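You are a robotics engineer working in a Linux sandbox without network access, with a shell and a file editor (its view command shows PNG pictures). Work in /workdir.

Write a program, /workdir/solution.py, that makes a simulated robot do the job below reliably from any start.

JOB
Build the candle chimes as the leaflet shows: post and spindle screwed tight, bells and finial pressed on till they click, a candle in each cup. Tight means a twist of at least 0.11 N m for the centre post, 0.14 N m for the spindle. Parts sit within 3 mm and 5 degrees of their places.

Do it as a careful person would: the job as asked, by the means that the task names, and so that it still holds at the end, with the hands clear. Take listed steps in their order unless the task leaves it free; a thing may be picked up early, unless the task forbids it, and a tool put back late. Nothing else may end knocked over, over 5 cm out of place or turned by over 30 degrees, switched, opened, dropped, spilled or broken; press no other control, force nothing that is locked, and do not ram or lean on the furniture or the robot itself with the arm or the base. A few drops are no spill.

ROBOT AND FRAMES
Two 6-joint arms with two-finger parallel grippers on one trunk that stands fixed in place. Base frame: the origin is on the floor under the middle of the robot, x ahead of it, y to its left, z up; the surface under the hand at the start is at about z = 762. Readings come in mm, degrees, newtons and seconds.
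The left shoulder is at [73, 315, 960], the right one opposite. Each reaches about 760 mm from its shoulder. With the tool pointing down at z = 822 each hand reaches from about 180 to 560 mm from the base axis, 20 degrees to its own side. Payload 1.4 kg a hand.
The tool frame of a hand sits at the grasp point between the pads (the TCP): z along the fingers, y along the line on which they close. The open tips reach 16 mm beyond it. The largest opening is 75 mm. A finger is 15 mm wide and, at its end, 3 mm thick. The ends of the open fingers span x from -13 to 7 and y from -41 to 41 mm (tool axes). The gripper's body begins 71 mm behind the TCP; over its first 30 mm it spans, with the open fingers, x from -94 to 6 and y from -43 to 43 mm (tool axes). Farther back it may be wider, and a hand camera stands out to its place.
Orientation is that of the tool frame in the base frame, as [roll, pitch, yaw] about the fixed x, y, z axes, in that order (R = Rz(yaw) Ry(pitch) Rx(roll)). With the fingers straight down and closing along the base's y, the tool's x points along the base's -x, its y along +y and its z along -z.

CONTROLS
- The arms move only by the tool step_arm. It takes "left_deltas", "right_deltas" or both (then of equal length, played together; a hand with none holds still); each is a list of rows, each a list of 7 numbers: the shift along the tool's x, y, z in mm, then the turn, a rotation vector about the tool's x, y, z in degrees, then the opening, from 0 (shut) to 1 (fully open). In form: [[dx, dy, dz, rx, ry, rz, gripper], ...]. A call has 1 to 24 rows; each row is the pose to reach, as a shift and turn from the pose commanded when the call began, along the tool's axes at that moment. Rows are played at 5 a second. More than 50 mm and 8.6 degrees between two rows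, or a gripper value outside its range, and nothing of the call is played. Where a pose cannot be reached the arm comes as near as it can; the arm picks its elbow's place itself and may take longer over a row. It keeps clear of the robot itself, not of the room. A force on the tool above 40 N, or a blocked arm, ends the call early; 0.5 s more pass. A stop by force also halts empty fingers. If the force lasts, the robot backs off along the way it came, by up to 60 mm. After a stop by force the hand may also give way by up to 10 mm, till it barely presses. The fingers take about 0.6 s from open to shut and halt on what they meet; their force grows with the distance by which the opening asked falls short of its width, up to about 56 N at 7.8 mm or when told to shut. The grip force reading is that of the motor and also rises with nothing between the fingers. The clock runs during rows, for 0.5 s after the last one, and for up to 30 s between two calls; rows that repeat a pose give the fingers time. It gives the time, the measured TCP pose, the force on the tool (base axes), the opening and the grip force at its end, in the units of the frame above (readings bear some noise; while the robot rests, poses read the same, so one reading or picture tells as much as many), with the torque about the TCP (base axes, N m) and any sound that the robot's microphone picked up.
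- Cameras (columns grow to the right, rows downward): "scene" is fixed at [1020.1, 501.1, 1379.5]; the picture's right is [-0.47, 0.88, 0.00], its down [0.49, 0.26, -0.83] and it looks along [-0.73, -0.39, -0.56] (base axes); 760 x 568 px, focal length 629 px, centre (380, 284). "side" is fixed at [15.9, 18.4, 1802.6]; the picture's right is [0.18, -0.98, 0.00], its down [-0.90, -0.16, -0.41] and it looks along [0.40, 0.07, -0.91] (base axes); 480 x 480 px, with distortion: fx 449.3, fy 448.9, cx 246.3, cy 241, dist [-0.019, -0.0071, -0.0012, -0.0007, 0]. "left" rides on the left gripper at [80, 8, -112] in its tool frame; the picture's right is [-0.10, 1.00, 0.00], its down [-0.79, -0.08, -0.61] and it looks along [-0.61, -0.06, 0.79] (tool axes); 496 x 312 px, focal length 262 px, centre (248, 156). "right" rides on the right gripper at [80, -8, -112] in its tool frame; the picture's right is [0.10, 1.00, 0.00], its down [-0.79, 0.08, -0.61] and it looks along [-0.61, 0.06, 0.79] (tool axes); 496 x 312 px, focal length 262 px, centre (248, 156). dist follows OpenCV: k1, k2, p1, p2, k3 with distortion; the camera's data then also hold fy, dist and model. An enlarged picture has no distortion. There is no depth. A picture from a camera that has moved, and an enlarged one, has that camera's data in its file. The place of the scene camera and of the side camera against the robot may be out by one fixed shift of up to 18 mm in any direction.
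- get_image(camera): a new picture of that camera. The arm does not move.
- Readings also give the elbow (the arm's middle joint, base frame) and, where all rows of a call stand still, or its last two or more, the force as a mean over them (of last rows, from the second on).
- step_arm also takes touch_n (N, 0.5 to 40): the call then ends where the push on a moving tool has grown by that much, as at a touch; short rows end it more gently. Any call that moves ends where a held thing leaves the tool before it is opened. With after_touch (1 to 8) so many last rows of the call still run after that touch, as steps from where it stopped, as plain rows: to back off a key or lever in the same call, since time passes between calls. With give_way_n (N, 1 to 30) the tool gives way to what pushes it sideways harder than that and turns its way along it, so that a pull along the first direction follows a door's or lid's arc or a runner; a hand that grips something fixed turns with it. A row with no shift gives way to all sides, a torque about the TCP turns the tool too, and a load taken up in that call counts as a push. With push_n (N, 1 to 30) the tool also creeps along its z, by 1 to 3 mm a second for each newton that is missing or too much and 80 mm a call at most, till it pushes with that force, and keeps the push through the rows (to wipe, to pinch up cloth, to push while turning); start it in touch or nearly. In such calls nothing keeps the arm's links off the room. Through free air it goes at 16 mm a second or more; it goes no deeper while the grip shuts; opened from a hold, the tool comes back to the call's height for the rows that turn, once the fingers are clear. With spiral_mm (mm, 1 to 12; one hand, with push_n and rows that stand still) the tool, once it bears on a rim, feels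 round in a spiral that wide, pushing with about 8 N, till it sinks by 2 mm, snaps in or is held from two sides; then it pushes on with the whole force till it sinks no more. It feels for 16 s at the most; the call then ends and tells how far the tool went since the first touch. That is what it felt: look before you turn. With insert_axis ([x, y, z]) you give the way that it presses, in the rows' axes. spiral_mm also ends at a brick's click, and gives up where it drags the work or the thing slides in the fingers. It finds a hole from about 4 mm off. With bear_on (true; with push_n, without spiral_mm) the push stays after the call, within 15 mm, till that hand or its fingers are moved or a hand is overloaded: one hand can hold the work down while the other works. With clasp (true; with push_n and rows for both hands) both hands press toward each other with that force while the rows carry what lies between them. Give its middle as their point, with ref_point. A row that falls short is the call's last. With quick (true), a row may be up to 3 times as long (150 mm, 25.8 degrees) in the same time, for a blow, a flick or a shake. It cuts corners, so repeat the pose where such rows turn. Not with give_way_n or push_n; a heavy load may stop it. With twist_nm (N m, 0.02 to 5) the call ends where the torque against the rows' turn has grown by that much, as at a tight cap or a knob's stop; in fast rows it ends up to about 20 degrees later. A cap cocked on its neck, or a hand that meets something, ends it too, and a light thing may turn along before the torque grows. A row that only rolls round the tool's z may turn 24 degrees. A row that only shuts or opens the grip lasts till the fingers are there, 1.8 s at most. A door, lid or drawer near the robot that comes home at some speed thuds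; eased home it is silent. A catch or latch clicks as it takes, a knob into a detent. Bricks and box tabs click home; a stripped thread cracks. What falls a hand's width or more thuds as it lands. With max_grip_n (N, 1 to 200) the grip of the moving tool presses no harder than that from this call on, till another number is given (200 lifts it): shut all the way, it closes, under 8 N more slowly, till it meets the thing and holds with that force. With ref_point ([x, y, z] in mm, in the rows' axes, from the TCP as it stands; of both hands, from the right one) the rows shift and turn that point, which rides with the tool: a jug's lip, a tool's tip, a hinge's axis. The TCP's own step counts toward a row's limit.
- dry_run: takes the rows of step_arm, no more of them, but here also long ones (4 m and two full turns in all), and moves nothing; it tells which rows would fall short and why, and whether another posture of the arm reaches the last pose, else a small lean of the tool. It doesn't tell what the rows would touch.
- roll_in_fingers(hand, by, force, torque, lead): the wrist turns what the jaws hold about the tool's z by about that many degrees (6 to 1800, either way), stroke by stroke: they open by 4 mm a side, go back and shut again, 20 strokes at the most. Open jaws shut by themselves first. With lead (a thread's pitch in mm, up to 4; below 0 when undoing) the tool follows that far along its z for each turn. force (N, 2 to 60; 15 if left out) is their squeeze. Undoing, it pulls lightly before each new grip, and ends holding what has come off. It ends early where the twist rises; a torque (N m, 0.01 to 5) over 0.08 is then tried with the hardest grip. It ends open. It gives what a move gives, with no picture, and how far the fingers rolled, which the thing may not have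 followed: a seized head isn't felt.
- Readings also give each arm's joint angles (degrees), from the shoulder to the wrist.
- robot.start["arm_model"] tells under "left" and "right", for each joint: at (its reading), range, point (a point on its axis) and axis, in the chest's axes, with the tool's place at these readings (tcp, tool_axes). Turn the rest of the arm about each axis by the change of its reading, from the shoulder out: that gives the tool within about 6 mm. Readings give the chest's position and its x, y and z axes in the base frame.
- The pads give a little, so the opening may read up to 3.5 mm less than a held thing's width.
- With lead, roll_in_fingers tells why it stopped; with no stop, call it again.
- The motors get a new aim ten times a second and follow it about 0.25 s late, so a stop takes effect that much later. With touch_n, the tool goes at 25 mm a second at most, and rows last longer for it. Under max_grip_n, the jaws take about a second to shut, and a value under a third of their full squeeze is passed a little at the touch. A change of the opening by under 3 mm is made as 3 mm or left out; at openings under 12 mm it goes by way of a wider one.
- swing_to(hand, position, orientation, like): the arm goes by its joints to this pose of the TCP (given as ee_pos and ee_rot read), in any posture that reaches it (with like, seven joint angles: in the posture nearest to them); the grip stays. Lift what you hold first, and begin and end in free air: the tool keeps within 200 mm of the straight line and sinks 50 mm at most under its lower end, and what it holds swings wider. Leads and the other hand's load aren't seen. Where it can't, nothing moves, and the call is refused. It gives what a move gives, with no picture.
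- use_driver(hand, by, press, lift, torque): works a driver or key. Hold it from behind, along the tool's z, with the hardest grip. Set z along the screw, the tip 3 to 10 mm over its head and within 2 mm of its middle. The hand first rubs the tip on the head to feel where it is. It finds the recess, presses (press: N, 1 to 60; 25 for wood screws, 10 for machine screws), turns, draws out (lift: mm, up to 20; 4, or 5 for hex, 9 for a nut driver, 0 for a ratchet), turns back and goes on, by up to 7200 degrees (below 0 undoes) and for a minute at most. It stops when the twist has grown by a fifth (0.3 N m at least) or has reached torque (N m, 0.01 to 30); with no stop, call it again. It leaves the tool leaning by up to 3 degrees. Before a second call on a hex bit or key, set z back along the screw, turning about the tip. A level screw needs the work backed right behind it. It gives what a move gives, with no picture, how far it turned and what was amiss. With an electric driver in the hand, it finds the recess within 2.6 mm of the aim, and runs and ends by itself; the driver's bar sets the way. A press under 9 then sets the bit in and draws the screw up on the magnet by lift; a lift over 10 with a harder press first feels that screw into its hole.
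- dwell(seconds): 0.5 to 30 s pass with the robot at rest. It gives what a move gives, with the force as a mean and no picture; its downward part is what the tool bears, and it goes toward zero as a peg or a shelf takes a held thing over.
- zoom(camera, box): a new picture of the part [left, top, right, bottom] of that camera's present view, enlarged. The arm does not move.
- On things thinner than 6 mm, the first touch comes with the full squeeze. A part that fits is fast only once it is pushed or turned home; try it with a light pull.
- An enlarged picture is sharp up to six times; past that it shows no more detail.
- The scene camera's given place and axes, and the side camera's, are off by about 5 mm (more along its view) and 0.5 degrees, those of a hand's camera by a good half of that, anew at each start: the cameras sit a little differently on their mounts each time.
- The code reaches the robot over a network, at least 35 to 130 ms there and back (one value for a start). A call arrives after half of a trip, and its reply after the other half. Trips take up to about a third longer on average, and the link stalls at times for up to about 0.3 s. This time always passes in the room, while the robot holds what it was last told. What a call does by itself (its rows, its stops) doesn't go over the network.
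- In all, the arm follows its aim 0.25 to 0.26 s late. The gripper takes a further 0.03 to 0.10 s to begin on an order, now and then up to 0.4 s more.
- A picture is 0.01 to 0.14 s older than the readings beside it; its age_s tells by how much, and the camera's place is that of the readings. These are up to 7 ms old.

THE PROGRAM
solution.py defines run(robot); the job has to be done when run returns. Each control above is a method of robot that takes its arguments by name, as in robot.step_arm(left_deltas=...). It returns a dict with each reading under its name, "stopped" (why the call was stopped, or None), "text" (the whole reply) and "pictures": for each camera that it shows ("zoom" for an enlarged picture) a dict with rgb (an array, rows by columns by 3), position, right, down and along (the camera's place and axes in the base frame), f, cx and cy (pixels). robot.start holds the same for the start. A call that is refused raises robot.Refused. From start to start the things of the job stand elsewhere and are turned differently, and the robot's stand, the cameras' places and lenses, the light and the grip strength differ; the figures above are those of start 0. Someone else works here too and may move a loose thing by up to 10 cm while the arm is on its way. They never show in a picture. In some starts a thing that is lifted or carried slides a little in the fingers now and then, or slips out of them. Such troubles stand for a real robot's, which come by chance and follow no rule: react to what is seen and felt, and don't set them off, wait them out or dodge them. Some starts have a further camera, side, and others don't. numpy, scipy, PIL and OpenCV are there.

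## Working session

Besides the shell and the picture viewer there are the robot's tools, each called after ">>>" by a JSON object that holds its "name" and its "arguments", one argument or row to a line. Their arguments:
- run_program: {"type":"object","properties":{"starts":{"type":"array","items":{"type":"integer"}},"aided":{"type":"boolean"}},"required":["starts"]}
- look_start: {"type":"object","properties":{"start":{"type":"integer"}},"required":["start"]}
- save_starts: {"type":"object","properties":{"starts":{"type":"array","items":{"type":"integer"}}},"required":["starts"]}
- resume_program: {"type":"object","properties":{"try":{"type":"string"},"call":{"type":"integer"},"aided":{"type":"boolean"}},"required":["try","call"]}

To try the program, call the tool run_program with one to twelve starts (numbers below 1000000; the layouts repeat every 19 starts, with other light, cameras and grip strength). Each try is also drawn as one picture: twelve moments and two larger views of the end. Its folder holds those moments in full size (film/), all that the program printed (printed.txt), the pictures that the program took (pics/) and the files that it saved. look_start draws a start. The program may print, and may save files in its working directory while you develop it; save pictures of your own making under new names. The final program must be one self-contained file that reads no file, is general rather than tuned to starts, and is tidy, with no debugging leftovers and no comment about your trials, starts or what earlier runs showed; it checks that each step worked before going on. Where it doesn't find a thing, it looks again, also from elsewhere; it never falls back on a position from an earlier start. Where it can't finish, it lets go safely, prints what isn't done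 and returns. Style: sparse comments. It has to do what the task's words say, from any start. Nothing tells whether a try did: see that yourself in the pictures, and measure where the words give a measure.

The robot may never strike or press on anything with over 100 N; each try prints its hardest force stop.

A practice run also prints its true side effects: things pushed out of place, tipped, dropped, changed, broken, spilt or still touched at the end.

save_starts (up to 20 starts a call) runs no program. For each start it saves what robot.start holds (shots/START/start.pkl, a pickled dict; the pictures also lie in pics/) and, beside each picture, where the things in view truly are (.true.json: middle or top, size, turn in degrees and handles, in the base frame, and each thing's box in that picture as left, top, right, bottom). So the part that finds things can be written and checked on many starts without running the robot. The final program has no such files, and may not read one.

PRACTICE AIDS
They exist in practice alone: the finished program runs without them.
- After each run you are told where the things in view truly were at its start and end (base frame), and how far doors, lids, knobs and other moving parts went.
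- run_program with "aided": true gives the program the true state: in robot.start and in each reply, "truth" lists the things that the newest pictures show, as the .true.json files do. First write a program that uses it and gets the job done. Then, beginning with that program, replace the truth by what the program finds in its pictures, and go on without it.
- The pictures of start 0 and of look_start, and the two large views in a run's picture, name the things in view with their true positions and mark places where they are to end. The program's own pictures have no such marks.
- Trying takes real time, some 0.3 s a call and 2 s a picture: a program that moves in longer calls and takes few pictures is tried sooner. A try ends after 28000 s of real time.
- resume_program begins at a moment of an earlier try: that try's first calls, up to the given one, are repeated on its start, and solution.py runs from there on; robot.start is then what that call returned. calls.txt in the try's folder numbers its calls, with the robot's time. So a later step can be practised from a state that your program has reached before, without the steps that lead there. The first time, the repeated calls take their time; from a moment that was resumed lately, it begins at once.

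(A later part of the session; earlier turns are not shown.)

View /workdir/runs/046_start208/film.png

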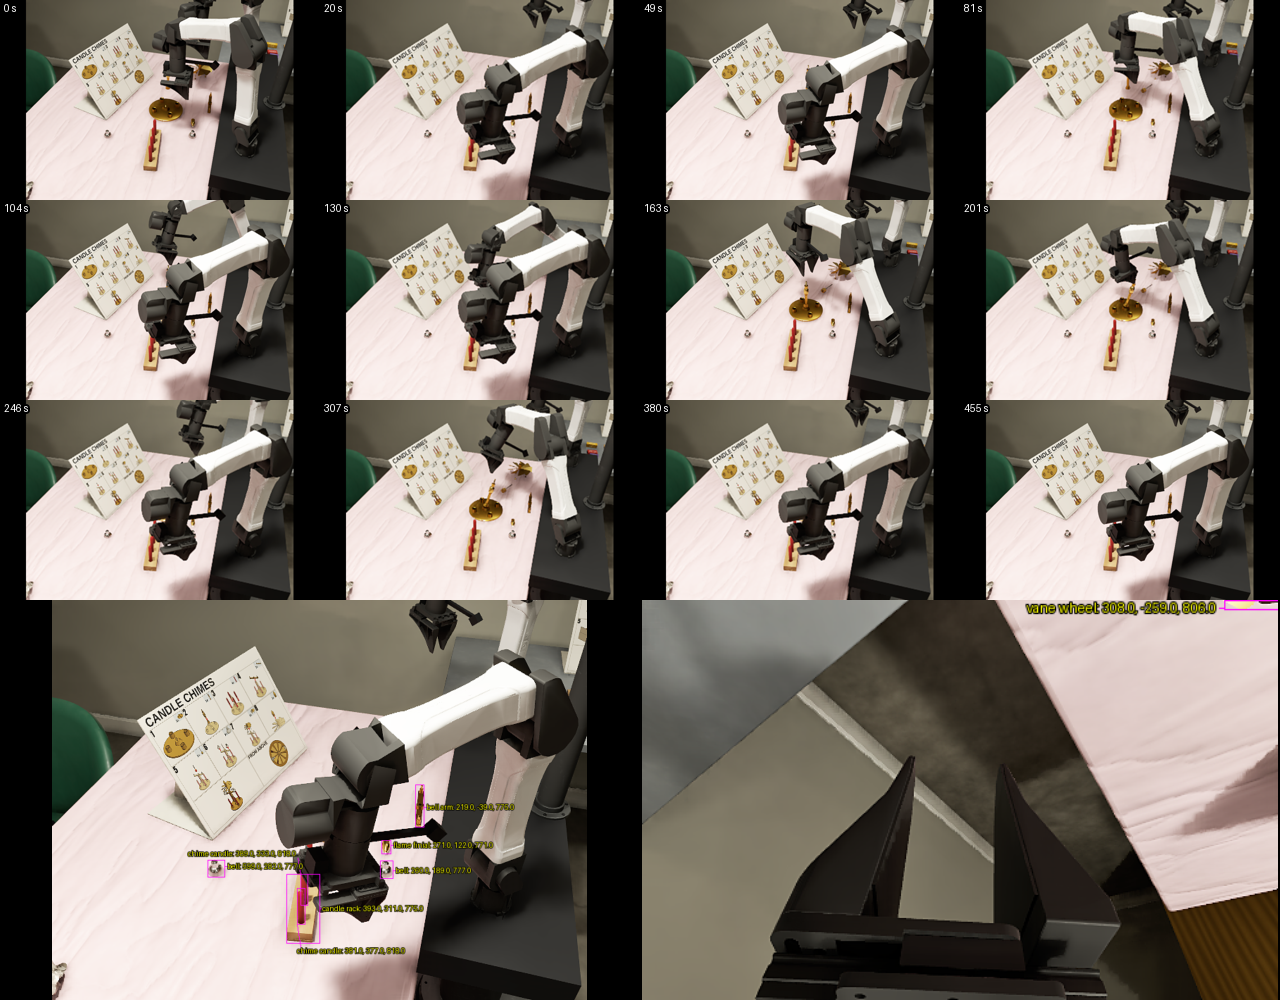

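```bash
cd /workdir && sed -n 120,172p runs/046_start208/calls.txt | cut -c1-260; ls runs/046_start208 runs/046_start208/film; ls runs/046_start208/pics | grep png | sed -n 75,135p | tr '\n' ' '; sed -n 1,400p src/job.py
```

```text
120 157.2 s get_image
121 157.4 s zoom
122 157.8 s zoom
123 158.2 s zoom
124 158.4 s zoom
125 159.7 s step_arm
126 161.2 s step_arm
127 162.5 s step_arm
128 162.6 s get_image
129 164.0 s zoom
130 164.9 s dry_run
131 165.1 s dry_run
132 165.9 s step_arm
133 167.1 s step_arm
134 167.2 s zoom
135 167.9 s zoom
136 168.2 s get_image
137 171.9 s step_arm
138 172.0 s zoom
139 172.8 s zoom
140 175.2 s step_arm
141 175.3 s zoom
142 175.7 s zoom
143 178.3 s step_arm
144 180.8 s step_arm
145 183.3 s step_arm
146 186.3 s step_arm
147 186.5 s zoom
148 190.3 s step_arm
149 193.4 s step_arm
150 196.2 s step_arm
151 199.5 s step_arm
152 200.9 s step_arm
153 202.1 s step_arm
154 203.6 s step_arm
155 205.0 s step_arm
156 206.2 s step_arm
157 206.9 s dry_run
158 207.0 s dry_run
159 208.0 s step_arm
160 212.4 s step_arm
161 212.5 s zoom
162 213.2 s zoom
163 214.6 s step_arm
164 216.2 s step_arm
165 217.4 s step_arm
166 218.9 s step_arm
167 219.0 s zoom
168 219.4 s zoom
169 221.1 s step_arm
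170 221.2 s zoom
171 221.6 s zoom
172 222.0 s get_image
runs/046_start208:
calls.txt
film
film.png
pics
printed.txt
solution.py

runs/046_start208/film:
00_0s.png
01_20s.png
02_49s.png
03_81s.png
04_104s.png
05_130s.png
06_163s.png
07_201s.png
08_246s.png
09_307s.png
10_380s.png
11_455s.png
194_zoom.png 195_zoom.png 196_scene.png 197_zoom.png 198_zoom.png 199_zoom.png 200_side.png 201_zoom.png 202_zoom.png 203_zoom.png 205_left.png 206_zoom.png 209_left.png 210_zoom.png 211_zoom.png 213_left.png 216_right.png 217_zoom.png 219_zoom.png 220_zoom.png 223_left.png 227_right.png 229_right.png 232_left.png 236_right.png 238_right.png 241_left.png 243_left.png 245_left.png 248_scene.png 249_side.png 250_zoom.png 251_zoom.png 252_zoom.png 254_left.png 255_zoom.png 256_zoom.png 258_left.png 259_zoom.png 260_zoom.png 261_zoom.png 264_left.png 267_right.png 268_zoom.png 269_zoom.png 272_left.png 273_zoom.png 277_right.png 278_zoom.png 279_zoom.png 281_right.png 284_left.png 287_left.png 290_right.png 291_zoom.png 293_right.png 295_right.png 299_left.png 301_left.png 303_left.png 306_left.png Fit = collections.namedtuple("Fit", "holder landing home depth over play")
FITS = dict(post=Fit("base", 26.0, 22.0, 7.2, 7.2, 0.2), candle=Fit("base", 10.0, 10.0, 17.5, 17.5, 1.2),
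            arm=Fit("post", 115.2, 115.2, 21.8, 21.8, 0.4), spindle=Fit("post", 133.0, 127.0, 4.0, 4.0, 0.2),
            bell=Fit("arm", 8.0, 7.0, 9.0, 18.4, 0.5), wheel=Fit("spindle", 8.0, 8.0, 22.0, 72.0, 1.0),
            finial=Fit("wheel", 79.2, 78.2, 9.8, 9.8, 0.5))
TORQUES = dict(post=0.5, spindle=0.37)
Step = collections.namedtuple("Step", "text action part spot", defaults=[(0, 0)])


def turning_grip(part, yaw, pitch):
    """The tool's pose on an upright part that is to be turned, with the fingertips well clear of what is under it."""
    return pose(part.world()[:3, 3] + UP * 2.5) @ grip_on(part.name, yaw, pitch)


class Job(Handler):
    """Builds the chimes."""

    def __init__(self, robot):
        super().__init__(robot)
        self.done, self.cups = set(), {}

    def holder(self, part):
        return self.named(FITS[part.name].holder)[0]

    def hover(self, arm, holder, local, height):
        """Line the held part up at this height over its seat, local in the holder's frame. Tells whether it came up free."""
        part = arm.held
        for _ in range(7):
            self.belief.loosen(part, doubt([0.2, 0, 0.2], [0, 0.3, 0]), arm.tool() @ pose(PAD))
            supports = self.watch(arm, [part, holder], self.things)
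            if supports[1] == 0 and not any(self.watch(arm, [holder])):
                raise Lost(holder)
            if not supports[0] and not self.look(arm.name, [part])[0]:
                self.refit(arm)
            seen = offset(part, holder, local)
            for _ in range(5):
                now = offset(part, holder, local)
                if np.hypot(*now[:2, 3]) < 0.7 and tilt(now) < 1.0 and -1.2 < now[2, 3] - height < 2.5:
                    break
                above = height + 0.25 * max(0.0, now[2, 3] - height - 4)
                self.line(arm, shifted(self.aim(arm, holder.world() @ local), UP * above), step=5, rest=0)
            if offset(part, holder, local)[2, 3] < 2.5:
                return False
            if np.hypot(*seen[:2, 3]) < 1.6 and tilt(seen) < 1.6 and seen[2, 3] < height + 5:
                break
        return True

    def enter(self, arm, holder, local):
        """Lower the held part onto its seat; where it stands on the rim, try again a little aside."""
        part, depth = arm.held, FITS[arm.held.name].depth
        for attempt in range(9):
            aside = shifted(local, level(137.5 * attempt) * 0.55 * np.sqrt(max(0, attempt - 1)))
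            free = self.hover(arm, holder, aside, depth + 3.5)
            self.sink(arm, holder, aside)
            self.watch(arm, [part, holder])
            left = offset(part, holder, local)[2, 3]
            if not free or left < min(depth / 2, 3.0):
                return
            self.line(arm, shifted(arm.tool(), UP * (depth + 4 - left)), step=3, rest=0)
        raise Slipped(f"the {part.name} would not go on")

    def bring(self, part, spot, yaws=range(0, 360, 20)):
        """Fetch the part and lower it onto its holder at this spot. Gives the hand that holds it there."""
        fit, holder = FITS[part.name], self.holder(part)

        def seats():
            return spun(holder.world() @ pose([*spot, fit.landing]), yaws)

        arm = self.take(part, seats(), fit.over + 16)
        best = self.best_seat(arm, part, inv(part.T), seats(), fit.over + 6)
        if best is None:
            raise Trouble(f"the {part.name} lies badly in the hand")
        local = inv(holder.world()) @ best[1]
        self.haunts[part].append((holder, local))
        self.travel(arm, shifted(best[1] @ inv(part.T), UP * (fit.over + 16)))
        self.enter(arm, holder, local)
        return arm

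    def leave(self, arm, spot, height):
        """Let go of the part on its holder, and see that it stays there."""
        part, holder = arm.held, self.holder(arm.held)
        self.release(arm, holder, doubt([1, 1, 1.5], [2, 2, 3]))
        self.verify(arm, part, spot, height)

    def verify(self, arm, part, spot, height):
        holder, play, local = self.holder(part), FITS[part.name].play, pose([*spot, height])
        for again in (False, True):
            if again:
                self.back_off(arm)
                self.visit(arm, part.middle(), 0, 25)
                self.belief.loosen(part, doubt(2, 2), pose(part.middle()))
            seen, off = self.watch(arm, [part, holder], self.things)[0], offset(part, holder, local)
            if seen and np.hypot(*off[:2, 3]) < 3.5 and abs(off[2, 3]) < 2.5 and tilt(off) < 5:
                self.belief.tie(part, holder, local, [play, play, 0.5, 2 * play, 2 * play, np.inf])
                self.haunts[part] = [(holder, part.T)]
                return
        raise Trouble(f"the {part.name} doesn't sit right") if seen else Lost(part)

    def place(self, part, spot, yaws=range(0, 360, 20)):
        if not self.sits(part, spot):
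            self.leave(self.bring(part, spot, yaws), spot, FITS[part.name].home)

    def hold_options(self, part, grips):
        T = part.world()
        return [Option(score + 3 * min(26, arm.most_push(arm.solve(T @ G), T[:3, 3])), arm, G, [(T @ G, headroom(part, G))])
                for arm in self.arms for score, G in self.picks(arm, part, grips)]

    def regrip(self, part, grips):
        """Take hold of a part on its holder, as steeply as can be. Gives the hand, or None if there is no room."""
        best = self.choose(self.hold_options, part, grips)
        if best:
            self.grasp(best.arm, part, best.grip)
        return best and best.arm

    def view_from_both_sides(self, point, bodies):
        for arm in self.arms:
            if self.visit(arm, point, 0, 25):
                self.look(arm.name, bodies)

    def lean(self, part):
        """Measure by how much a part that sits loosely on its holder leans."""
        pivot = apply(part.world(), UP * FITS["wheel"].over * (part.name == "wheel"))
        self.belief.loosen(part, doubt([0.3, 0.3, 0], [2, 2, 0]), pose(pivot))
        if part.name == "wheel":
            self.view_from_both_sides(part.middle() - UP * 20, self.family(part))
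        for camera in self.fixed:
            if self.seen_share(camera, part) > 0.6:
                self.look(camera, self.family(part))
        return tilt(part.world())

    def straighten(self, part, spot, most, grips):
        """While a part leans by more than this, ease it off its seat and set it down upright."""
        holder, seat = self.holder(part), pose([*spot, FITS[part.name].home])
        for _ in range(3):
            arm = self.lean(part) > most and self.regrip(part, grips)
            if not arm:
                return
            with contextlib.suppress(Trouble):
                self.settle(arm, shifted(self.aim(arm, holder.world() @ seat), UP * 5))
                self.watch(arm, [self.base])
                self.settle(arm, shifted(self.aim(arm, holder.world() @ seat), UP * 5))
                self.sink(arm, holder, seat)
            self.leave(arm, spot, seat[2, 3])

    def turn_of(self, part):
        """By how much the bell arm is turned from midway between the candles."""
        return wrap(heading((inv(self.base.world()) @ part.world())[:3, 0]), 90)

    def measure_turn(self, part):
        """Measure that turn anew, however far the base or the arm may have turned."""
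        arm = self.arms[int(part.middle()[1] < 0)]
        self.visit(arm, part.middle() - UP * 30, 0, 25)
        self.watch(arm, [self.base])
        view = self.shoot(arm.name, [self.base, part], 25)
        if not view or not self.spin_to_fit(view, self.base, [self.base, *self.cups], 40):
            raise Lost(self.base)
        if not self.spin_to_fit(view, part, [part], 88):
            raise Lost(part)
        self.second_look([self.base, part])
        return self.turn_of(part)

    def true_up(self, part):
        """While the bell arm lies askew, turn it back by a peg."""
        grips = [(peg @ grip_on("peg", yaw, pitch), pitch) for peg in PEGS for yaw in range(0, 360, 30) for pitch in (5, 25, 45)]
        for _ in range(3):
            angle = self.measure_turn(part)
            best = abs(angle) > 2.2 and self.choose(self.hold_options, part, grips)
            if not best:
                return
            self.approach(best.arm, part, best.grip)
            self.jaws(best.arm, 0, rest=3, max_grip_n=12)
            self.swing(best.arm, part, -angle)
            self.jaws(best.arm, 36, rest=3)
            part.T = part.T @ pose(R=yaw_rot(-angle))
            self.rise(best.arm, headroom(part, best.grip))

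    def hands_free(self):
        return not any(arm.held for arm in self.arms)

    def draw_out(self):
        """What lies too near the stand for a proper grip is drawn out before the candles are in the way."""
        for part in [thing for thing in self.things if thing.parent is None and lying(thing) and thing.middle()[0] < 230]:
            grips = grips_for(part)
            if not any(self.picks(arm, part, grips) for arm in self.arms):
                self.move(part, [(0.0, arm, G) for arm in self.arms for G, _ in grips[:3:2]])

    def place_candle(self, part, cup):
        if self.hands_free():
            self.draw_out()
        self.place(part, cup)
        self.cups[part] = cup
        self.straighten(part, cup, 2.0, grips_for(part))

    def place_arm(self, part, spot):
        """The arm lies midway between the candles."""
        self.place(part, spot, heading((inv(self.holder(part).world()) @ self.base.world())[:3, 0]) + np.arange(0, 360, 90))

    def place_post(self, part, spot):
        self.start_thread(part, spot)
        self.screw(part)

    def place_spindle(self, part, spot):
        """The bell arm is free to turn till the spindle clamps it."""
        bar = self.named("arm")[0]
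        self.start_thread(part, spot)
        for riders in [[bar]] * 4 + [[]]:
            self.true_up(bar)
            if self.screw(part, riders):
                break
        if abs(self.measure_turn(bar)) > 5:
            print("The bell arm has been clamped askew.")

    def place_wheel(self, part, spot):
        """Once the wheel is on, it bars the way to the candles."""
        if self.hands_free():
            for candle in self.cups:
                self.belief.loosen(candle, doubt([0.3, 0.3, 0], [2, 2, 0]))
            self.view_from_both_sides(self.base.middle() + UP * 40, [self.base, *self.cups])
            for candle, cup in self.cups.items():
                self.straighten(candle, cup, 2.0, grips_for(candle))
        self.place(part, spot)

    def bear(self, arm, part, newtons, home):
        """Push straight down on the part; the joints stay near home, their angles before the push."""
        goal = 0.3 * home + 0.7 * arm.q + newtons * arm.bend(arm.q, part.world()[:3, 3])
        return self.command(arm, list(np.linspace(arm.aimed, goal, 4)[1:]) + [goal])

    def swing(self, arm, part, angle, newtons=0.0, lift=0.0, **options):
        """Turn the tool about the part's axis by this angle, pushing down or lifted; gives why it stopped short."""
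        start, axis = shifted(arm.tool(), UP * lift), part.world()[:3, 3]
        steps = np.linspace(0, angle, int(abs(angle) / 7.8) + 2)[1:]
        path = [arm.solve(turned_about(start, axis, UP * np.radians(a)), -4) for a in steps]
        path = list(itertools.takewhile(lambda q: q is not None, path))
        return self.play(arm, path, rest=0, push=newtons and (newtons, axis), **options) if path else "out of reach"

    def start_thread(self, part, spot):
        if self.sits(part, spot):
            return
        arm = self.bring(part, spot)
        cloud, turn = self.cloud(arm), 0
        while turn < 48:
            q = arm.solve(turned_about(arm.tool(), part.world()[:3, 3], -UP * np.radians(turn + 8)), 4)
            if q is None or arm.clearance(q, arm.opening + 16, cloud) < 5 or not self.allowed(arm, q):
                break
            turn += 8
        self.swing(arm, part, -turn, twist_nm=0.2)
        self.leave(arm, spot, FITS[part.name].landing)

    def arc(self, arm, part, pitch):
        """The widest range of headings through which the open hand can turn about an upright part."""
        cloud, width = self.cloud(arm, alone=True), GRIPS[part.name].width
        runs = [[]]
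        for yaw in self.azimuth(arm, part.middle()) + np.arange(-104, 105, 8):
            q = arm.solve(turning_grip(part, yaw, pitch), 7)
            if q is not None and arm.clearance(q, width + 18, cloud) > 3.5:
                runs[-1].append(yaw)
            else:
                runs.append([])
        return max(runs, key=len)

    def station(self, part):
        """Bring a hand down around a part that is to be turned. Gives the hand, its lean and the headings it can turn through."""
        arcs = [(arm, pitch, self.arc(arm, part, pitch)) for arm in self.arms for pitch in GRIPS[part.name].leans]
        arm, pitch, arc = max(arcs, key=lambda option: min(len(option[2]), 23) - abs(option[1]) / 10)
        self.park(self.other(arm))
        for end in (0, -1):
            while len(arc) > 4 and not self.allowed(arm, arm.solve(shifted(turning_grip(part, arc[end], pitch), -UP * 12), -30)):
                arc.pop(end)
        if len(arc) < 5:
            raise Trouble(f"no room to turn the {part.name}")
        arc = arc[(len(arc) - 23) // 2:][:23] if len(arc) > 23 else arc
        self.approach(arm, part, inv(part.world()) @ turning_grip(part, arc[len(arc) // 2], pitch))
        return arm, pitch, arc

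    def tighten(self, arm, part, room):
        """Push down, so that the base can't turn along, and turn on by degrees. Tells whether the twist was reached."""
        self.jaws(arm, 0, rest=2, max_grip_n=200)
        start, home, axis, torque = arm.tool(), arm.q, part.world()[:3, 3], TORQUES[part.name]
        newtons, angle = min(12.0, 0.85 * arm.most_push(home, axis)), 0.0
        for share in (0.35, 0.7, 1):
            self.bear(arm, part, newtons * share, home)
        while angle < room and arm.torque[2] < torque:
            angle += 1.0 if arm.torque[2] > 0.18 else 2.5
            q = arm.solve(turned_about(start, axis, -UP * np.radians(angle)), -4)
            if q is None or self.command(arm, [q + newtons * arm.bend(q, axis)] * 2):
                break
        tight = arm.torque[2] >= torque
        self.bear(arm, part, newtons / 2, arm.q)
        return tight

    def screw(self, part, riders=()):
        """Turn the part down stroke by stroke. Tells whether it got tight; it breaks off if a rider has been turned."""
        (arm, pitch, arc), pair, tight = self.station(part), [part, self.holder(part)], False

        def facing():
            return arc[0] + wrap(heading(arm.tool()[:3, 1]) - 90 - arc[0] - 90) + 90

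        for _ in range(int(3000 / (arc[-1] - arc[0] - 10)) + 3):
            self.swing(arm, part, arc[-1] - facing(), lift=turning_grip(part, 0, pitch)[2, 3] + 1 - arm.tool()[2, 3])
            supports = self.look(arm.name, [*pair, *riders], self.things)
            if not any(supports[:2]) and not any(self.second_look(pair)):
                raise Lost(part)
            if any((support or 0) < 0.55 or abs(self.turn_of(rider)) > 3 for rider, support in zip(riders, supports[2:])):
                break
            self.settle(arm, turning_grip(part, facing(), pitch), 1.0, 3)
            self.close(arm, part, 25)
            self.bear(arm, part, 4, arm.q)
            stop = self.swing(arm, part, arc[0] + 8 - facing(), 4, twist_nm=0.18)
            tight = stop and self.tighten(arm, part, min(28, facing() - arc[0]))
            self.bear(arm, part, 0, arm.q)
            self.jaws(arm, GRIPS[part.name].width + 20, rest=2)
            self.belief.loosen(part, doubt([0, 0, 0.5], [0, 0, 20]))
            self.belief.loosen(self.base, doubt([2, 2, 0], [0, 0, 7]) if stop else doubt([1, 1, 0], [0, 0, 1.5]))
            if tight:
                break
        else:
            raise Trouble(f"the {part.name} doesn't get tight")
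        self.rise(arm, headroom(part, inv(part.world()) @ arm.tool()))
        if tight:
            self.watch(arm, [self.base], self.things)
            self.verify(arm, part, (0, 0), FITS[part.name].home)
        return tight

    def press(self, part, spot):
        """Press the part till it clicks, with a steep grip; the wrist is too soft for any other."""
        arm = next((arm for arm in self.arms if arm.held is part), None)
        if arm and arm.most_push(arm.q, part.world()[:3, 3]) < 20:
            self.leave(arm, spot, FITS[part.name].landing)
            arm = None
        arm = arm or self.regrip(part, grips_for(part))
        if arm is None:
            raise Trouble(f"no way to press the {part.name}")
        home, most, newtons = arm.q, min(31.0, arm.most_push(arm.q, part.world()[:3, 3])), 0.0
        with contextlib.suppress(Slipped):
            while newtons < most and not self.clicked():
                newtons = min(most, newtons + (4 if newtons < 12 else 2.5))
                if self.bear(arm, part, newtons, home) or arm.tool(home)[2, 3] - arm.tool()[2, 3] > 12:
                    newtons = 0.0
                    break
            for share in (0.6, 0.3, 0):
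                self.bear(arm, part, newtons * share, home)
        self.leave(arm, spot, FITS[part.name].home)
        if not self.clicked():
            raise Trouble(f"the {part.name} didn't click")

    def clicked(self):
        return any("snap" in sound or "click" in sound for sound in self.sounds)

    def press_on(self, part, spot):
        if not self.sits(part, spot):
            self.sounds.clear()
            self.bring(part, spot)
        self.press(part, spot)

    def crown(self, part, spot):
        """The press may leave the wheel askew on its point; it is righted by the finial."""
        self.press_on(part, spot)
        self.straighten(part.parent, spot, 2.2, [(part.T @ G, awkward) for G, awkward in grips_for(part)])

    def sits(self, part, spot):
        """Whether the part is on its holder, if not yet home."""
        if part.parent is not self.holder(part):
            return False
        off = offset(part, part.parent, pose([*spot, FITS[part.name].landing]))
        return np.hypot(*off[:2, 3]) < 3.5 and off[2, 3] < 2.5 and tilt(off) < 8

    def recover(self, trouble):
        """Back away upward, and find again what has slipped or been moved."""
        lost = [trouble.part] if isinstance(trouble, Lost) else []
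        for arm in self.arms:
            with contextlib.suppress(Trouble):
                self.command(arm, [arm.q] * 3)
            arm.held_at = arm.opening
            if arm.held and arm.opening < 2.5:
                self.belief.hand_over(arm.held, None)
                lost.append(arm.held)
                arm.held = None
            if arm.held is None and arm.opening < 36:
                self.jaws(arm, 36, rest=2)
            unknown = arm.held and isinstance(trouble, Slipped) and not self.refit(arm)
            self.back_off(arm)
            if unknown:
                self.put_aside(arm)
        self.floor = TALLEST
        try:
            near = next((part.middle() for part in lost), self.base.middle()) * [1, 1, 0] + UP * TABLE
            for part in lost:
                self.trace(part)
            self.search(near, True)
        finally:
            self.floor = 0.0

    def trace(self, part):
        """Look for a lost part where it was last set or taken; else forget it, or what has been moved with it."""
        root = part.chain()[-1]
        if root is not part and not self.stays(root):
            return self.forget(root)
        for (holder, local), twist in itertools.product(self.haunts[part][::-1][:2], TWISTS.get(part.name, [0])):
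            self.belief.put(part, local @ pose(R=yaw_rot(twist)), doubt([1.5, 1.5, 2], [3, 3, 4]), holder)
            if self.stays(part):
```

```bash
cd /workdir && cat src/find.py
```

```text
Rest = collections.namedtuple("Rest", "tilt period step toward", defaults=[0])
UPRIGHT = Rest(0, 360, 360)
RESTS = dict(base=[UPRIGHT], rack=[Rest(0, 180, 7.5)], post=[UPRIGHT, Rest(91, 360, 8)],
             wheel=[Rest(0, 40, 10), Rest(45, 360, 10, 180), Rest(59, 360, 10, 90)],
             arm=[Rest(0, 180, 7.5), Rest(90, 360, 7.5, 90)],
             spindle=[Rest(90, 360, 10), UPRIGHT], finial=[Rest(95, 360, 15), UPRIGHT],
             bell=[UPRIGHT, Rest(110, 360, 24)], candle=[Rest(90, 360, 8), UPRIGHT])
CORES = dict(base=9, rack=26, wheel=60, post=83, arm=6, spindle=8, finial=15, bell=12, candle=50)
SPINS = dict(base=range(0, 90, 15), post=(0, 15, 30), wheel=(0, 40, 80))
SLOTS = (-67.5, -22.5, 22.5, 67.5)
TALLEST = 145.0
NORMALS = [level(22.5 * k)[:2] for k in range(16)]


class Missing(Trouble):
    pass


def within_reach(points):
    return (points[..., 0] > 150) & (points[..., 0] < 760) & (np.abs(points[..., 1]) < 620)


class Chart:
    """A picture made ready for a search: its edges by kind and direction, and where the robot hides the table."""

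    def __init__(self, view, screens, arm):
        self.live, self.view, self.arm, self.q = view, copy.copy(view), arm, arm and arm.q
        self.refresh()
        self.grid = np.stack(np.meshgrid(*(np.arange(n, dtype=np.float32) for n in view.size)), -1)
        coarse = self.grid[2::4, 2::4]
        rays = view.ray(coarse.reshape(-1, 2))
        hidden = blocked(screens, view.eye() + rays * 24, view.eye() + rays * 1500, -3) > 0
        self.hidden = cv2.resize(hidden.reshape(coarse.shape[:2]).astype(np.uint8), view.size, interpolation=cv2.INTER_NEAREST) > 0
        jumps = np.array([np.linalg.norm(self.step(view.colour, n), axis=2) for n in NORMALS])
        strongest = jumps.max(0) + 1e-3
        self.plain = [np.uint8(255 * jump / (jump + 7) * (jump / strongest) ** 3) for jump in jumps]
        self.edges, self.widened = {}, {}

    def refresh(self):
        """Place the camera where it stood for this picture, by all that has been learnt since."""
        T = self.live.camera.T
        self.view.camera = Node(self.arm.tool(self.q) @ T if self.arm else T)

    def step(self, image, n):
        inner, outer = (cv2.remap(image, self.grid + np.float32(s * n), None, cv2.INTER_LINEAR, None, cv2.BORDER_REPLICATE)
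                        for s in (-1, 1))
        return inner - outer

    def widen(self, kind, radius):
        """The edges around brass, wax or anything, by direction, made thicker by this many pixels."""
        if kind not in self.edges:
            shares = (0.8 if kind == 2 else 0.1 + 0.9 * np.clip(self.step(self.view.tint[..., kind], 2.5 * n) / 0.13, 0, 1)
                      for n in NORMALS)
            self.edges[kind] = [np.uint8(plain * share) for plain, share in zip(self.plain, shares)]
        if (kind, radius) not in self.widened:
            self.widened = dict(list(self.widened.items())[-2:])
            self.widened[kind, radius] = np.array([cv2.dilate(e, np.ones((2 * radius + 1,) * 2)) for e in self.edges[kind]])
        return self.widened[kind, radius]

    def score(self, points, across, stuff, shifts, tolerance):
        """How well an outline lies on the picture's edges at each shift; what is out of view counts little."""
        view = self.view
        if not len(points):
            return np.zeros(len(shifts))
        uv, depth = view.pixels(points + shifts[:, None])
        normal = view.pixels(points + across + shifts.mean(0))[0] - view.pixels(points + shifts.mean(0))[0]
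        direction = np.round(np.arctan2(normal[:, 1], normal[:, 0]) * 8 / np.pi).astype(int) % 16
        radius = int(np.clip(round(tolerance * view.f / max(np.median(depth), 100)), 1, 7))
        u, v = np.moveaxis(np.clip(np.round(uv), 0, view.size - 1).astype(int), -1, 0)
        kinds = np.select([(stuff == BRASS) | (stuff == WOOD), stuff == WAX], [0, 1], 2)
        strength = np.zeros(u.shape)
        for kind in np.unique(kinds):
            k = kinds == kind
            strength[:, k] = self.widen(kind, radius)[direction[k], v[:, k], u[:, k]] / 255
        return np.where(view.inside(uv, 3) & (depth > 30) & ~self.hidden[v, u], strength, 0.2).mean(1)

    def spots(self, name, known):
        """Pixels of this part's colour that no known thing accounts for."""
        tint = self.view.tint
        if name == "bell":
            dark = np.uint8(np.clip((tint[..., 2] + 2.1) * 200, 0, 255))
            mask = (dark > cv2.medianBlur(dark, 41) + 12.0) & (tint[..., 0] < 0.16) & (tint[..., 1] < 0.2)
        else:
            mask = tint[..., 1] > 0.2 if name == "candle" else tint[..., 0] > 0.16
        stride = 3 if name in ("base", "rack") else 2
        mask = (cv2.dilate(mask.astype(np.uint8), np.ones((5, 5), np.uint8)) > 0) & ~self.hidden
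        uv = self.grid[::stride, ::stride][mask[::stride, ::stride]]
        ground = self.view.at_height(uv, TABLE + 5)
        uv, ground = (a[np.linalg.norm(ground - self.view.eye(), axis=1) < 2000] for a in (uv, ground))
        return uv[blocked(known, np.broadcast_to(self.view.eye(), ground.shape), ground, -2) == 0]

    def guesses(self, family, known, rests, bed):
        """Scores and poses, best first, in which the first body, with those that it carries, may lie on the bed or table."""
        body, found = family[0], []
        uv, core = self.spots(body.name, [thing for thing in known if thing is not bed]), UP * CORES[body.name]
        for rest in rests:
            R = rot(level(rest.toward + 90) * np.radians(rest.tilt))
            height = TABLE + (CORES[bed.name] if bed else 0) - ((body.shape.corners - core) @ R.T)[:, 2].min()
            places = self.view.at_height(uv, height)
            places = places[np.linalg.norm(places - bed.middle(), axis=1) < 120 if bed else within_reach(places)]
            tiles = np.unique(np.round(places[:, :2] / 130), axis=0, return_inverse=True)[1].ravel()
            for tile, yaw in itertools.product(np.unique(tiles), np.arange(0, rest.period, rest.step)):
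                here = places[tiles == tile]
                body.T = pose(here.mean(0), yaw_rot(yaw) @ R) @ pose(-core)
                points, across, stuff = outline(family, self.view.eye())
                scores = self.score(points, across, np.where(stuff == BRASS, STEEL, stuff) if bed else stuff,
                                    here - here.mean(0), 1.5 + np.ptp(body.shape.corners) / 90)
                found.append((float(scores.max()), shifted(body.T, here[scores.argmax()] - here.mean(0))))
        return sorted(found, key=lambda guess: -guess[0])


def outline(family, eye):
    """Points on the outer outline of these bodies, the outward direction there, and their stuff."""
    parts = []
    for body in family:
        T = body.world()
        rows = body.shape.edges(apply(inv(T), eye), np.ptp(body.shape.corners) / 22)
        parts.append(np.c_[apply(T, rows[:, :3]), rows[:, 3:6] @ T[:3, :3].T, rows[:, 6:9] @ T[:3, :3].T, rows[:, 10]])
    rows = np.vstack(parts)
    rows = rows[np.any(rows[:, 6:9] != 0, axis=1)]
    p = rows[:, :3]
    back = (eye - p) / np.linalg.norm(eye - p, axis=1)[:, None]
    across = np.cross(back, rows[:, 3:6])
    across *= (np.sign((across * rows[:, 6:9]).sum(1)) / np.maximum(np.linalg.norm(across, axis=1), 1e-9))[:, None]
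    keep = np.flatnonzero(blocked(family, p + 1.5 * across - 300 * back, p + 1.5 * across + 300 * back) == 0)
    keep = keep[np.linspace(0, len(keep) - 1, min(len(keep), 110)).astype(int)]
    return p[keep], across[keep], rows[keep, 9].astype(int)


def leaflet_pose(charts):
    """The pose at which the rim of the leaflet's card lies best on the edges of all these pictures."""
    corners = np.array([(-210, -96, 0), (210, -96, 0), (210, 54, 265), (-210, 54, 265)], float)
    sides = list(zip(corners, np.roll(corners, -1, axis=0)))
    rim = np.vstack([np.linspace(a, b, 20)[1:-1] for a, b in sides])
    across = np.repeat([unit((a + b) / 2 - corners.mean(0)) for a, b in sides], 18, axis=0)
    best = (0.0, np.array([700.0, 0.0, TABLE]), -90.0)
    for step, counts, turns in ((12, (20, 32), np.arange(-40, 41, 4)), (4, (4, 4), np.arange(-4, 5))):
        _, middle, heading_so_far = best
        shifts = np.array(list(itertools.product(*(range(-n, n + 1) for n in counts), [0]))) * step
        options = []
        for yaw in heading_so_far + turns:
            R = yaw_rot(yaw)
            scores = np.mean([chart.score(rim @ R.T + middle, across @ R.T, np.full(len(rim), PAPER), shifts, 0.4 * step + 2)
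                              for chart in charts], axis=0)
            options.append((float(scores.max()), middle + shifts[scores.argmax()], yaw))
        best = max(options, key=lambda option: option[0])
    return pose(best[1], yaw_rot(best[2]))


class Finder(Cell):
    """Finds the parts on the table."""

    def __init__(self, robot):
        super().__init__(robot)
        names = ["base", "leaflet", "rack", "wheel", "post", "arm", "spindle", "finial"] + ["bell"] * 2 + ["candle"] * 4
        self.parts = [self.belief.add(Node(np.eye(4), None, self.shapes[name], name), doubt(1, 1)) for name in names]
        self.base, self.leaflet, self.rack = self.parts[:3]
        self.area = []
        for candle, x in zip(self.named("candle"), SLOTS):
            self.belief.put(candle, pose([x, 0, 6]), doubt([0.8, 0.8, 0.4], [1, 1, 1]), self.rack)

    def named(self, name):
        return [part for part in self.parts if part.name == name]

    def family(self, part):
        return [part] + [other for other in self.parts if part in other.chain()[1:]]

    def missing(self):
        return [part for part in self.parts if part not in self.things and part.parent is None and part is not self.leaflet]

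    def forget(self, part):
        self.things = [thing for thing in self.things if part not in thing.chain()]

    def chart(self, camera):
        arm = next((arm for arm in self.arms if arm.name == camera), None)
        return Chart(self.shoot(camera), [body for body in self.bodies() if body not in self.things], arm)

    def propped(self, part):
        """Whether the part may have fallen onto the base or the rack, wholly or with one end."""
        beds = [apply(bed.world(), bed.shape.cloud) for bed in (self.base, self.rack) if bed in self.things and self.area]
        if not beds or part in (self.base, self.rack):
            return False
        return cKDTree(np.vstack(beds)[:, :2]).query(apply(part.world(), part.shape.cloud)[:, :2])[0].min() < 4

    def suppose(self, part, T, view):
        """Put the part where a picture suggests, sure of its place in that picture alone."""
        self.belief.put(part, T, doubt([30, 30, 0.5], [2, 2, 7]) if tilt(T) > 20 else doubt([30, 30, 0.15], [0.15, 0.15, 6]))
        if self.propped(part):
            self.belief.loosen(part, doubt([0, 0, 4], [6, 6, 0]), pose(part.middle()))
        core = UP * CORES[part.name]
        scale = view.f / np.linalg.norm(apply(T, core) - view.eye())
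        self.belief.measure(pixel_rates(self.belief, view, part, core), np.zeros(2), np.full(2, 2 * scale + 1))

    def stands_apart(self, view, part):
        """Whether most of what lies around the part in the picture is bare table."""
        points, across, _ = outline([part], view.eye())
        uv = view.pixels(points + 5 * across)[0]
        rays = view.ray(uv)
        others = [body for body in self.bodies() if body is not part]
        free = view.inside(uv) & (blocked(others, view.eye() + 24 * rays, view.at_height(uv, TABLE + 1), -2) == 0)
        tint = view.tint[uv[free, 1].astype(int), uv[free, 0].astype(int)]
        return np.all(tint < [0.05, 0.2, -1.45], axis=1).sum() > 0.6 * max(free.sum(), len(uv) / 2)

    def fit_family(self, view, part):
        on_table = apply(part.world(), part.shape.corners)[:, 2].min() < TABLE + 4
        supports = [self.match(view, body, 0.35) for body in self.family(part)]
        if part is self.rack and len(supports) > 1:
            return min(support or 0.0 for support in supports[1:])
        if part.name in ("spindle", "finial", "bell", "candle") and on_table and not self.stands_apart(view, part):
            return 0.0
        return supports[0] or 0.0

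    def confirm(self, chart, part, poses, least):
        """Try these poses on an enlarged picture and keep the best, if the picture bears it out."""
        before, camera, share = self.belief.save(), chart.live.camera.name, 0.45 if self.things else 0.8
        self.things += self.family(part)
        self.suppose(part, poses[0], chart.live)
        view = self.shoot(camera, self.family(part)) if self.seen_share(camera, part) > share else None
        best = (least, None)
        for T in poses if view else []:
            self.belief.restore(before)
            self.suppose(part, T, chart.live)
            support = self.fit_family(view, part)
            if support > best[0]:
                best = (support, self.belief.save())
        self.belief.restore(best[1] or before)
        if best[1] is None:
            self.forget(part)
        return best[1] is not None

    def detect(self, chart, part, least, fallen=False, bed=None):
        chart.refresh()
        guesses = chart.guesses(self.family(part), self.things, RESTS[part.name][:None if fallen else 1], bed)
        core = UP * CORES[part.name]
        for _ in range(3):
            if not guesses or guesses[0][0] < least - 0.18:
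                return False
            top, first = guesses[0]
            near = [np.linalg.norm(apply(T, core) - apply(first, core)) < 30 for _, T in guesses]
            poses = []
            for score, T in itertools.compress(guesses, near):
                if score > 0.75 * top and len(poses) < 3 and all(gap(T, other)[1] > 35 for other in poses):
                    poses.append(T)
            poses = [P for T in poses for P in spun(T, SPINS.get(part.name, [0]) if tilt(T) < 20 else [0])]
            poses += [turned_about(first, apply(first, core), UP * np.radians(turn)) for turn in (-8, 8) if tilt(first) > 70]
            if self.confirm(chart, part, poses, least):
                return True
            guesses = [guess for guess, close in zip(guesses, near) if not close]
        return False

    def spin_to_fit(self, view, body, marks, most):
        """Turn the body about its axis, by so much at most, till these marks lie on the picture. Tells whether they do."""
        before, best = self.belief.save(), (0.4, None)
        for twist in sorted(range(-most, most + 1, 8), key=abs):
            self.belief.restore(before)
            body.T = body.T @ pose(R=yaw_rot(twist))
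            self.belief.loosen(body, doubt(0, [0, 0, 3]))
            support = np.mean([self.match(view, mark) or 0.0 for mark in marks])
            if support > best[0]:
                best = (support, self.belief.save())
            if support > 0.7:
                break
        self.belief.restore(best[1] or before)
        return best[1] is not None

    def azimuth(self, arm, point):
        return heading(point - arm.mount[:3, 3])

    def visit(self, arm, point, yaw, pitch):
        """Point the hand's camera at this point from a safe height, as near to that yaw and pitch as can be."""
        cloud, load = self.cloud(arm, alone=True), self.load(arm)
        for share, more, distance in itertools.product((1, 0.5), (0, 15, 30), (310, 360, 420)):
            R = tool_rot(self.azimuth(arm, point) + yaw * share, pitch + more)
            T = pose(point - R @ (arm.camera.T[:3, 3] + distance * unit([-0.36, 0, 1])), R)
            q = arm.solve(T, 5)
            if q is not None and arm.clearance(q, arm.opening, cloud, load, self.floor) > 35:
                with contextlib.suppress(Trouble):
                    self.park(self.other(arm))
                    self.travel(arm, T, 30)
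                    return True
        return False

    def scan(self, camera, least, fallen, bed=None):
        chart = self.chart(camera)
        for thing in self.things:
            if thing.name in ("base", "wheel", "post", "arm"):
                self.match(chart.live, thing, 0.6)
        for part in self.missing():
            self.detect(chart, part, least, fallen, bed)

    def search(self, near, fallen):
        """Look for what is missing with the fixed cameras, then with those on the hands, at last on the base and rack."""
        spots = [np.array([x, y, TABLE]) for x in (250, 410, 560) for y in (-300, -110, 90, 290, 480)]
        spots.sort(key=lambda spot: np.linalg.norm(spot - near) + 400 * ((spot[1] > 0) != (near[1] > 0)) * (not fallen))
        for least, yaw in ((0.68, 0), (0.58, 45)):
            for place in self.fixed + spots:
                if not self.missing():
                    return
                if isinstance(place, str):
                    self.scan(place, least, fallen)
                    continue
                arm = self.arms[int(place[1] < 0)]
                if self.visit(arm, place, yaw * arm.sign, 0):
                    self.scan(arm.name, least, fallen)
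            for arm in self.arms:
                self.park(arm)
        for yaw, bed, arm in itertools.product((0, 50, -50), (self.base, self.rack), self.arms):
            if fallen and self.missing() and bed in self.things and self.visit(arm, bed.middle(), yaw, 10):
                self.scan(arm.name, 0.62, fallen, bed)
        if self.missing():
            raise Missing("it can't find the " + " or the ".join(part.name for part in self.missing()))

    def sweep(self, turn):
        """Find everything, and learn how the arms and cameras truly stand against it. Between the things there is surely table."""
        charts, self.floor = [], TALLEST

        def take(camera):
            charts.append(self.chart(camera))
            if self.base not in self.things:
                self.detect(charts[-1], self.base, 0.7)
            elif self.seen_share(camera, self.base) > 0.8:
                self.match(charts[-1].live, self.base, 0.6)

        def place_leaflet():
            for chart in charts:
                chart.refresh()
            self.leaflet.T = leaflet_pose(charts)

        for arm in self.arms:
            self.park(arm)
        for camera in self.fixed[::-1]:
            take(camera)
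        for arm in self.arms:
            for x, y, z, pitch in ((230, 130, 990, -4), (250, 90, 1000, 20), (285, 90, 990, 48)):
                self.travel(arm, pose([x, y * arm.sign, z], tool_rot((turn - 15) * arm.sign, pitch)))
                take(arm.name)
            self.park(arm)
        place_leaflet()
        self.things.append(self.leaflet)
        for arm in self.arms:
            if self.base in self.things and self.visit(arm, self.base.middle(), turn, 10):
                take(arm.name)
        for arm in self.arms:
            self.park(arm)
        self.search(np.array([400, 200, TABLE]), turn != 0)
        self.floor, supports = 0.0, []
        for arm in self.arms:
            for yaw, pitch in ((0, 25), (-55, 5), (55, 5)):
                if self.visit(arm, self.base.middle(), yaw, pitch):
                    supports += self.look(arm.name, [self.base], self.things)
        if sum(support is not None and support > 0.6 for support in supports) <= len(supports) / 2:
            raise Missing("its cameras disagree about the base")
        place_leaflet()
        middles = np.array([thing.middle() for thing in self.things])
        self.area = list(itertools.product(np.arange(max(240, middles[:, 0].min() - 5), 520, 35),
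                                           np.arange(middles[:, 1].min(), middles[:, 1].max(), 35)))

    def survey(self):
        """Sweep the table, and if that doesn't add up, begin anew with other views."""
        fresh = self.belief.save()
        for turn in (0, 18):
            with contextlib.suppress(Trouble):
                return self.sweep(turn)
            self.belief.restore(fresh)
            self.things = []
            self.call("dwell", seconds=0.5)
        return self.sweep(-18)
```

```bash
cd /workdir && sed -n 400,480p src/job.py; sed -n 88,120p runs/046_start208/calls.txt | cut -c1-100 | tr '\n' ';'; ls runs/046_start208/pics | grep png | sed -n 40,76p | tr '\n' ' '; python3 tools/mont.py /tmp/m.png 3 520 runs/046_start208/film/06_163s.png runs/046_start208/film/07_201s.png runs/046_start208/film/09_307s.png; cat tools/mont.py
```

```text
            if self.stays(part):
                return None
        self.belief.hand_over(part, None)
        self.done.discard(part)
        return self.forget(part)

    def stays(self, part):
        arm = self.arms[int(part.middle()[1] < 0)]
        self.visit(arm, part.middle(), 0, 15)
        return any(support and support > 0.55 for support in self.watch(arm, self.family(part)[:3]))

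    def steps(self):
        """The leaflet's steps, in its order. A candle is set toward the outer side of its cup, where it stands truest."""
        post, arm, spindle, wheel, finial = (self.named(name)[0] for name in ("post", "arm", "spindle", "wheel", "finial"))
        cups = [level(45 + 90 * k)[:2] * (CUP_RADIUS + 1.1) for k in range(4)]
        cups.sort(key=lambda cup: -np.linalg.norm(apply(self.base.world(), [*cup, 0]) - self.rack.middle() + [150, 0, 0]))
        candles = [Step(f"candle {k + 1} in its cup", self.place_candle, candle, cups[k])
                   for k, candle in enumerate(self.named("candle"))]
        bells = [Step(f"bell {k + 1} pressed on", self.press_on, bell, ((1 - 2 * k) * PEG_RADIUS, 0))
                 for k, bell in enumerate(self.named("bell"))]
        return [Step("post screwed tight", self.place_post, post), *candles, Step("bell arm on the post", self.place_arm, arm),
                Step("spindle screwed tight", self.place_spindle, spindle), *bells,
                Step("vane wheel on the spindle", self.place_wheel, wheel), Step("finial pressed on", self.crown, finial)]

    def perform(self, step):
        for arm in self.arms:
            if arm.held not in (None, step.part):
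                self.put_aside(arm)
        step.action(step.part, step.spot)
        self.done.add(step.part)
        self.doubted.clear()
        for arm in self.arms:
            arm.refused.clear()

    def inspect(self):
        """A last look, with the hands clear, that nothing has been knocked out of its place."""
        for arm in self.arms:
            self.park(arm)
        self.review()
        for candle in self.named("candle"):
            if self.lean(candle) > 4.5:
                self.done.discard(candle)
                raise Trouble("a candle leans")

    def build(self, steps):
        """Do the first step that isn't done, till none is left."""
        trouble, troubles = None, collections.Counter()
        while True:
            try:
                if trouble:
                    self.recover(trouble)
                    trouble = None
                left = [step for step in steps if step.part not in self.done]
                if not left:
                    return self.inspect()
                self.perform(left[0])
            except (Trouble, ValueError) as new:
                trouble = new
                troubles[len(self.done)] += 1
                if isinstance(new, Missing) or troubles[len(self.done)] > 8:
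                    raise

    def withdraw(self):
        for arm in self.arms:
            if arm.held:
                with contextlib.suppress(Trouble, ValueError):
                    self.put_aside(arm)
            arm.held = None
            with contextlib.suppress(Trouble, ValueError):
                self.jaws(arm, max(arm.opening, 36), rest=2)
                self.back_off(arm)
                self.park(arm)


def run(robot):
    job, steps = Job(robot), None
    try:
        job.survey()
        steps = job.steps()
        job.build(steps)
    except (Trouble, ValueError) as trouble:
88 122.9 s step_arm;89 123.7 s step_arm;90 124.5 s step_arm;91 125.3 s step_arm;92 125.5 s zoom;93 126.8 s step_arm;94 127.6 s step_arm;95 128.4 s step_arm;96 129.4 s step_arm;97 130.5 s step_arm;98 131.5 s step_arm;99 133.1 s step_arm;100 134.4 s step_arm;101 134.5 s zoom;102 134.8 s dry_run;103 134.9 s dry_run;104 135.1 s dry_run;105 135.2 s dry_run;106 135.3 s dry_run;107 135.4 s dry_run;108 138.2 s step_arm;109 139.0 s step_arm;110 140.4 s step_arm;111 142.6 s step_arm;112 142.8 s zoom;113 151.5 s step_arm;114 151.6 s dry_run;115 151.7 s dry_run;116 152.8 s step_arm;117 156.4 s step_arm;118 156.5 s zoom;119 156.8 s zoom;120 157.2 s get_image;067_zoom.png 070_zoom.png 074_zoom.png 076_zoom.png 079_zoom.png 087_zoom.png 088_scene.png 090_zoom.png 092_zoom.png 100_zoom.png 102_zoom.png 109_zoom.png 119_zoom.png 131_zoom.png 138_zoom.png 139_zoom.png 140_scene.png 141_zoom.png 142_zoom.png 143_zoom.png 144_zoom.png 148_scene.png 149_zoom.png 154_zoom.png 155_zoom.png 156_scene.png 158_zoom.png 159_zoom.png 161_zoom.png 162_zoom.png 168_zoom.png 185_zoom.png 186_zoom.png 191_zoom.png 192_zoom.png 194_zoom.png 195_zoom.png import sys, cv2, numpy as np
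def mont(files,out,cols=2,w=760):
    ims=[]
    for f in files:
        im=cv2.imread(f) if isinstance(f,str) else f
        im=cv2.resize(im,(w,int(im.shape[0]*w/im.shape[1])),interpolation=cv2.INTER_AREA if w<im.shape[1] else cv2.INTER_CUBIC)
        if isinstance(f,str): cv2.putText(im,f.split('/')[-1][:-4],(3,12),0,0.4,(0,160,0),1)
        ims.append(im)
    h=max(i.shape[0] for i in ims)
    ims=[np.pad(i,((0,h-i.shape[0]),(0,0),(0,0))) for i in ims]
    while len(ims)%cols: ims.append(np.zeros_like(ims[0]))
    cv2.imwrite(out,np.vstack([np.hstack(ims[i:i+cols]) for i in range(0,len(ims),cols)]))
if __name__=='__main__':
    mont(sys.argv[4:],sys.argv[1],int(sys.argv[2]),int(sys.argv[3]))
```

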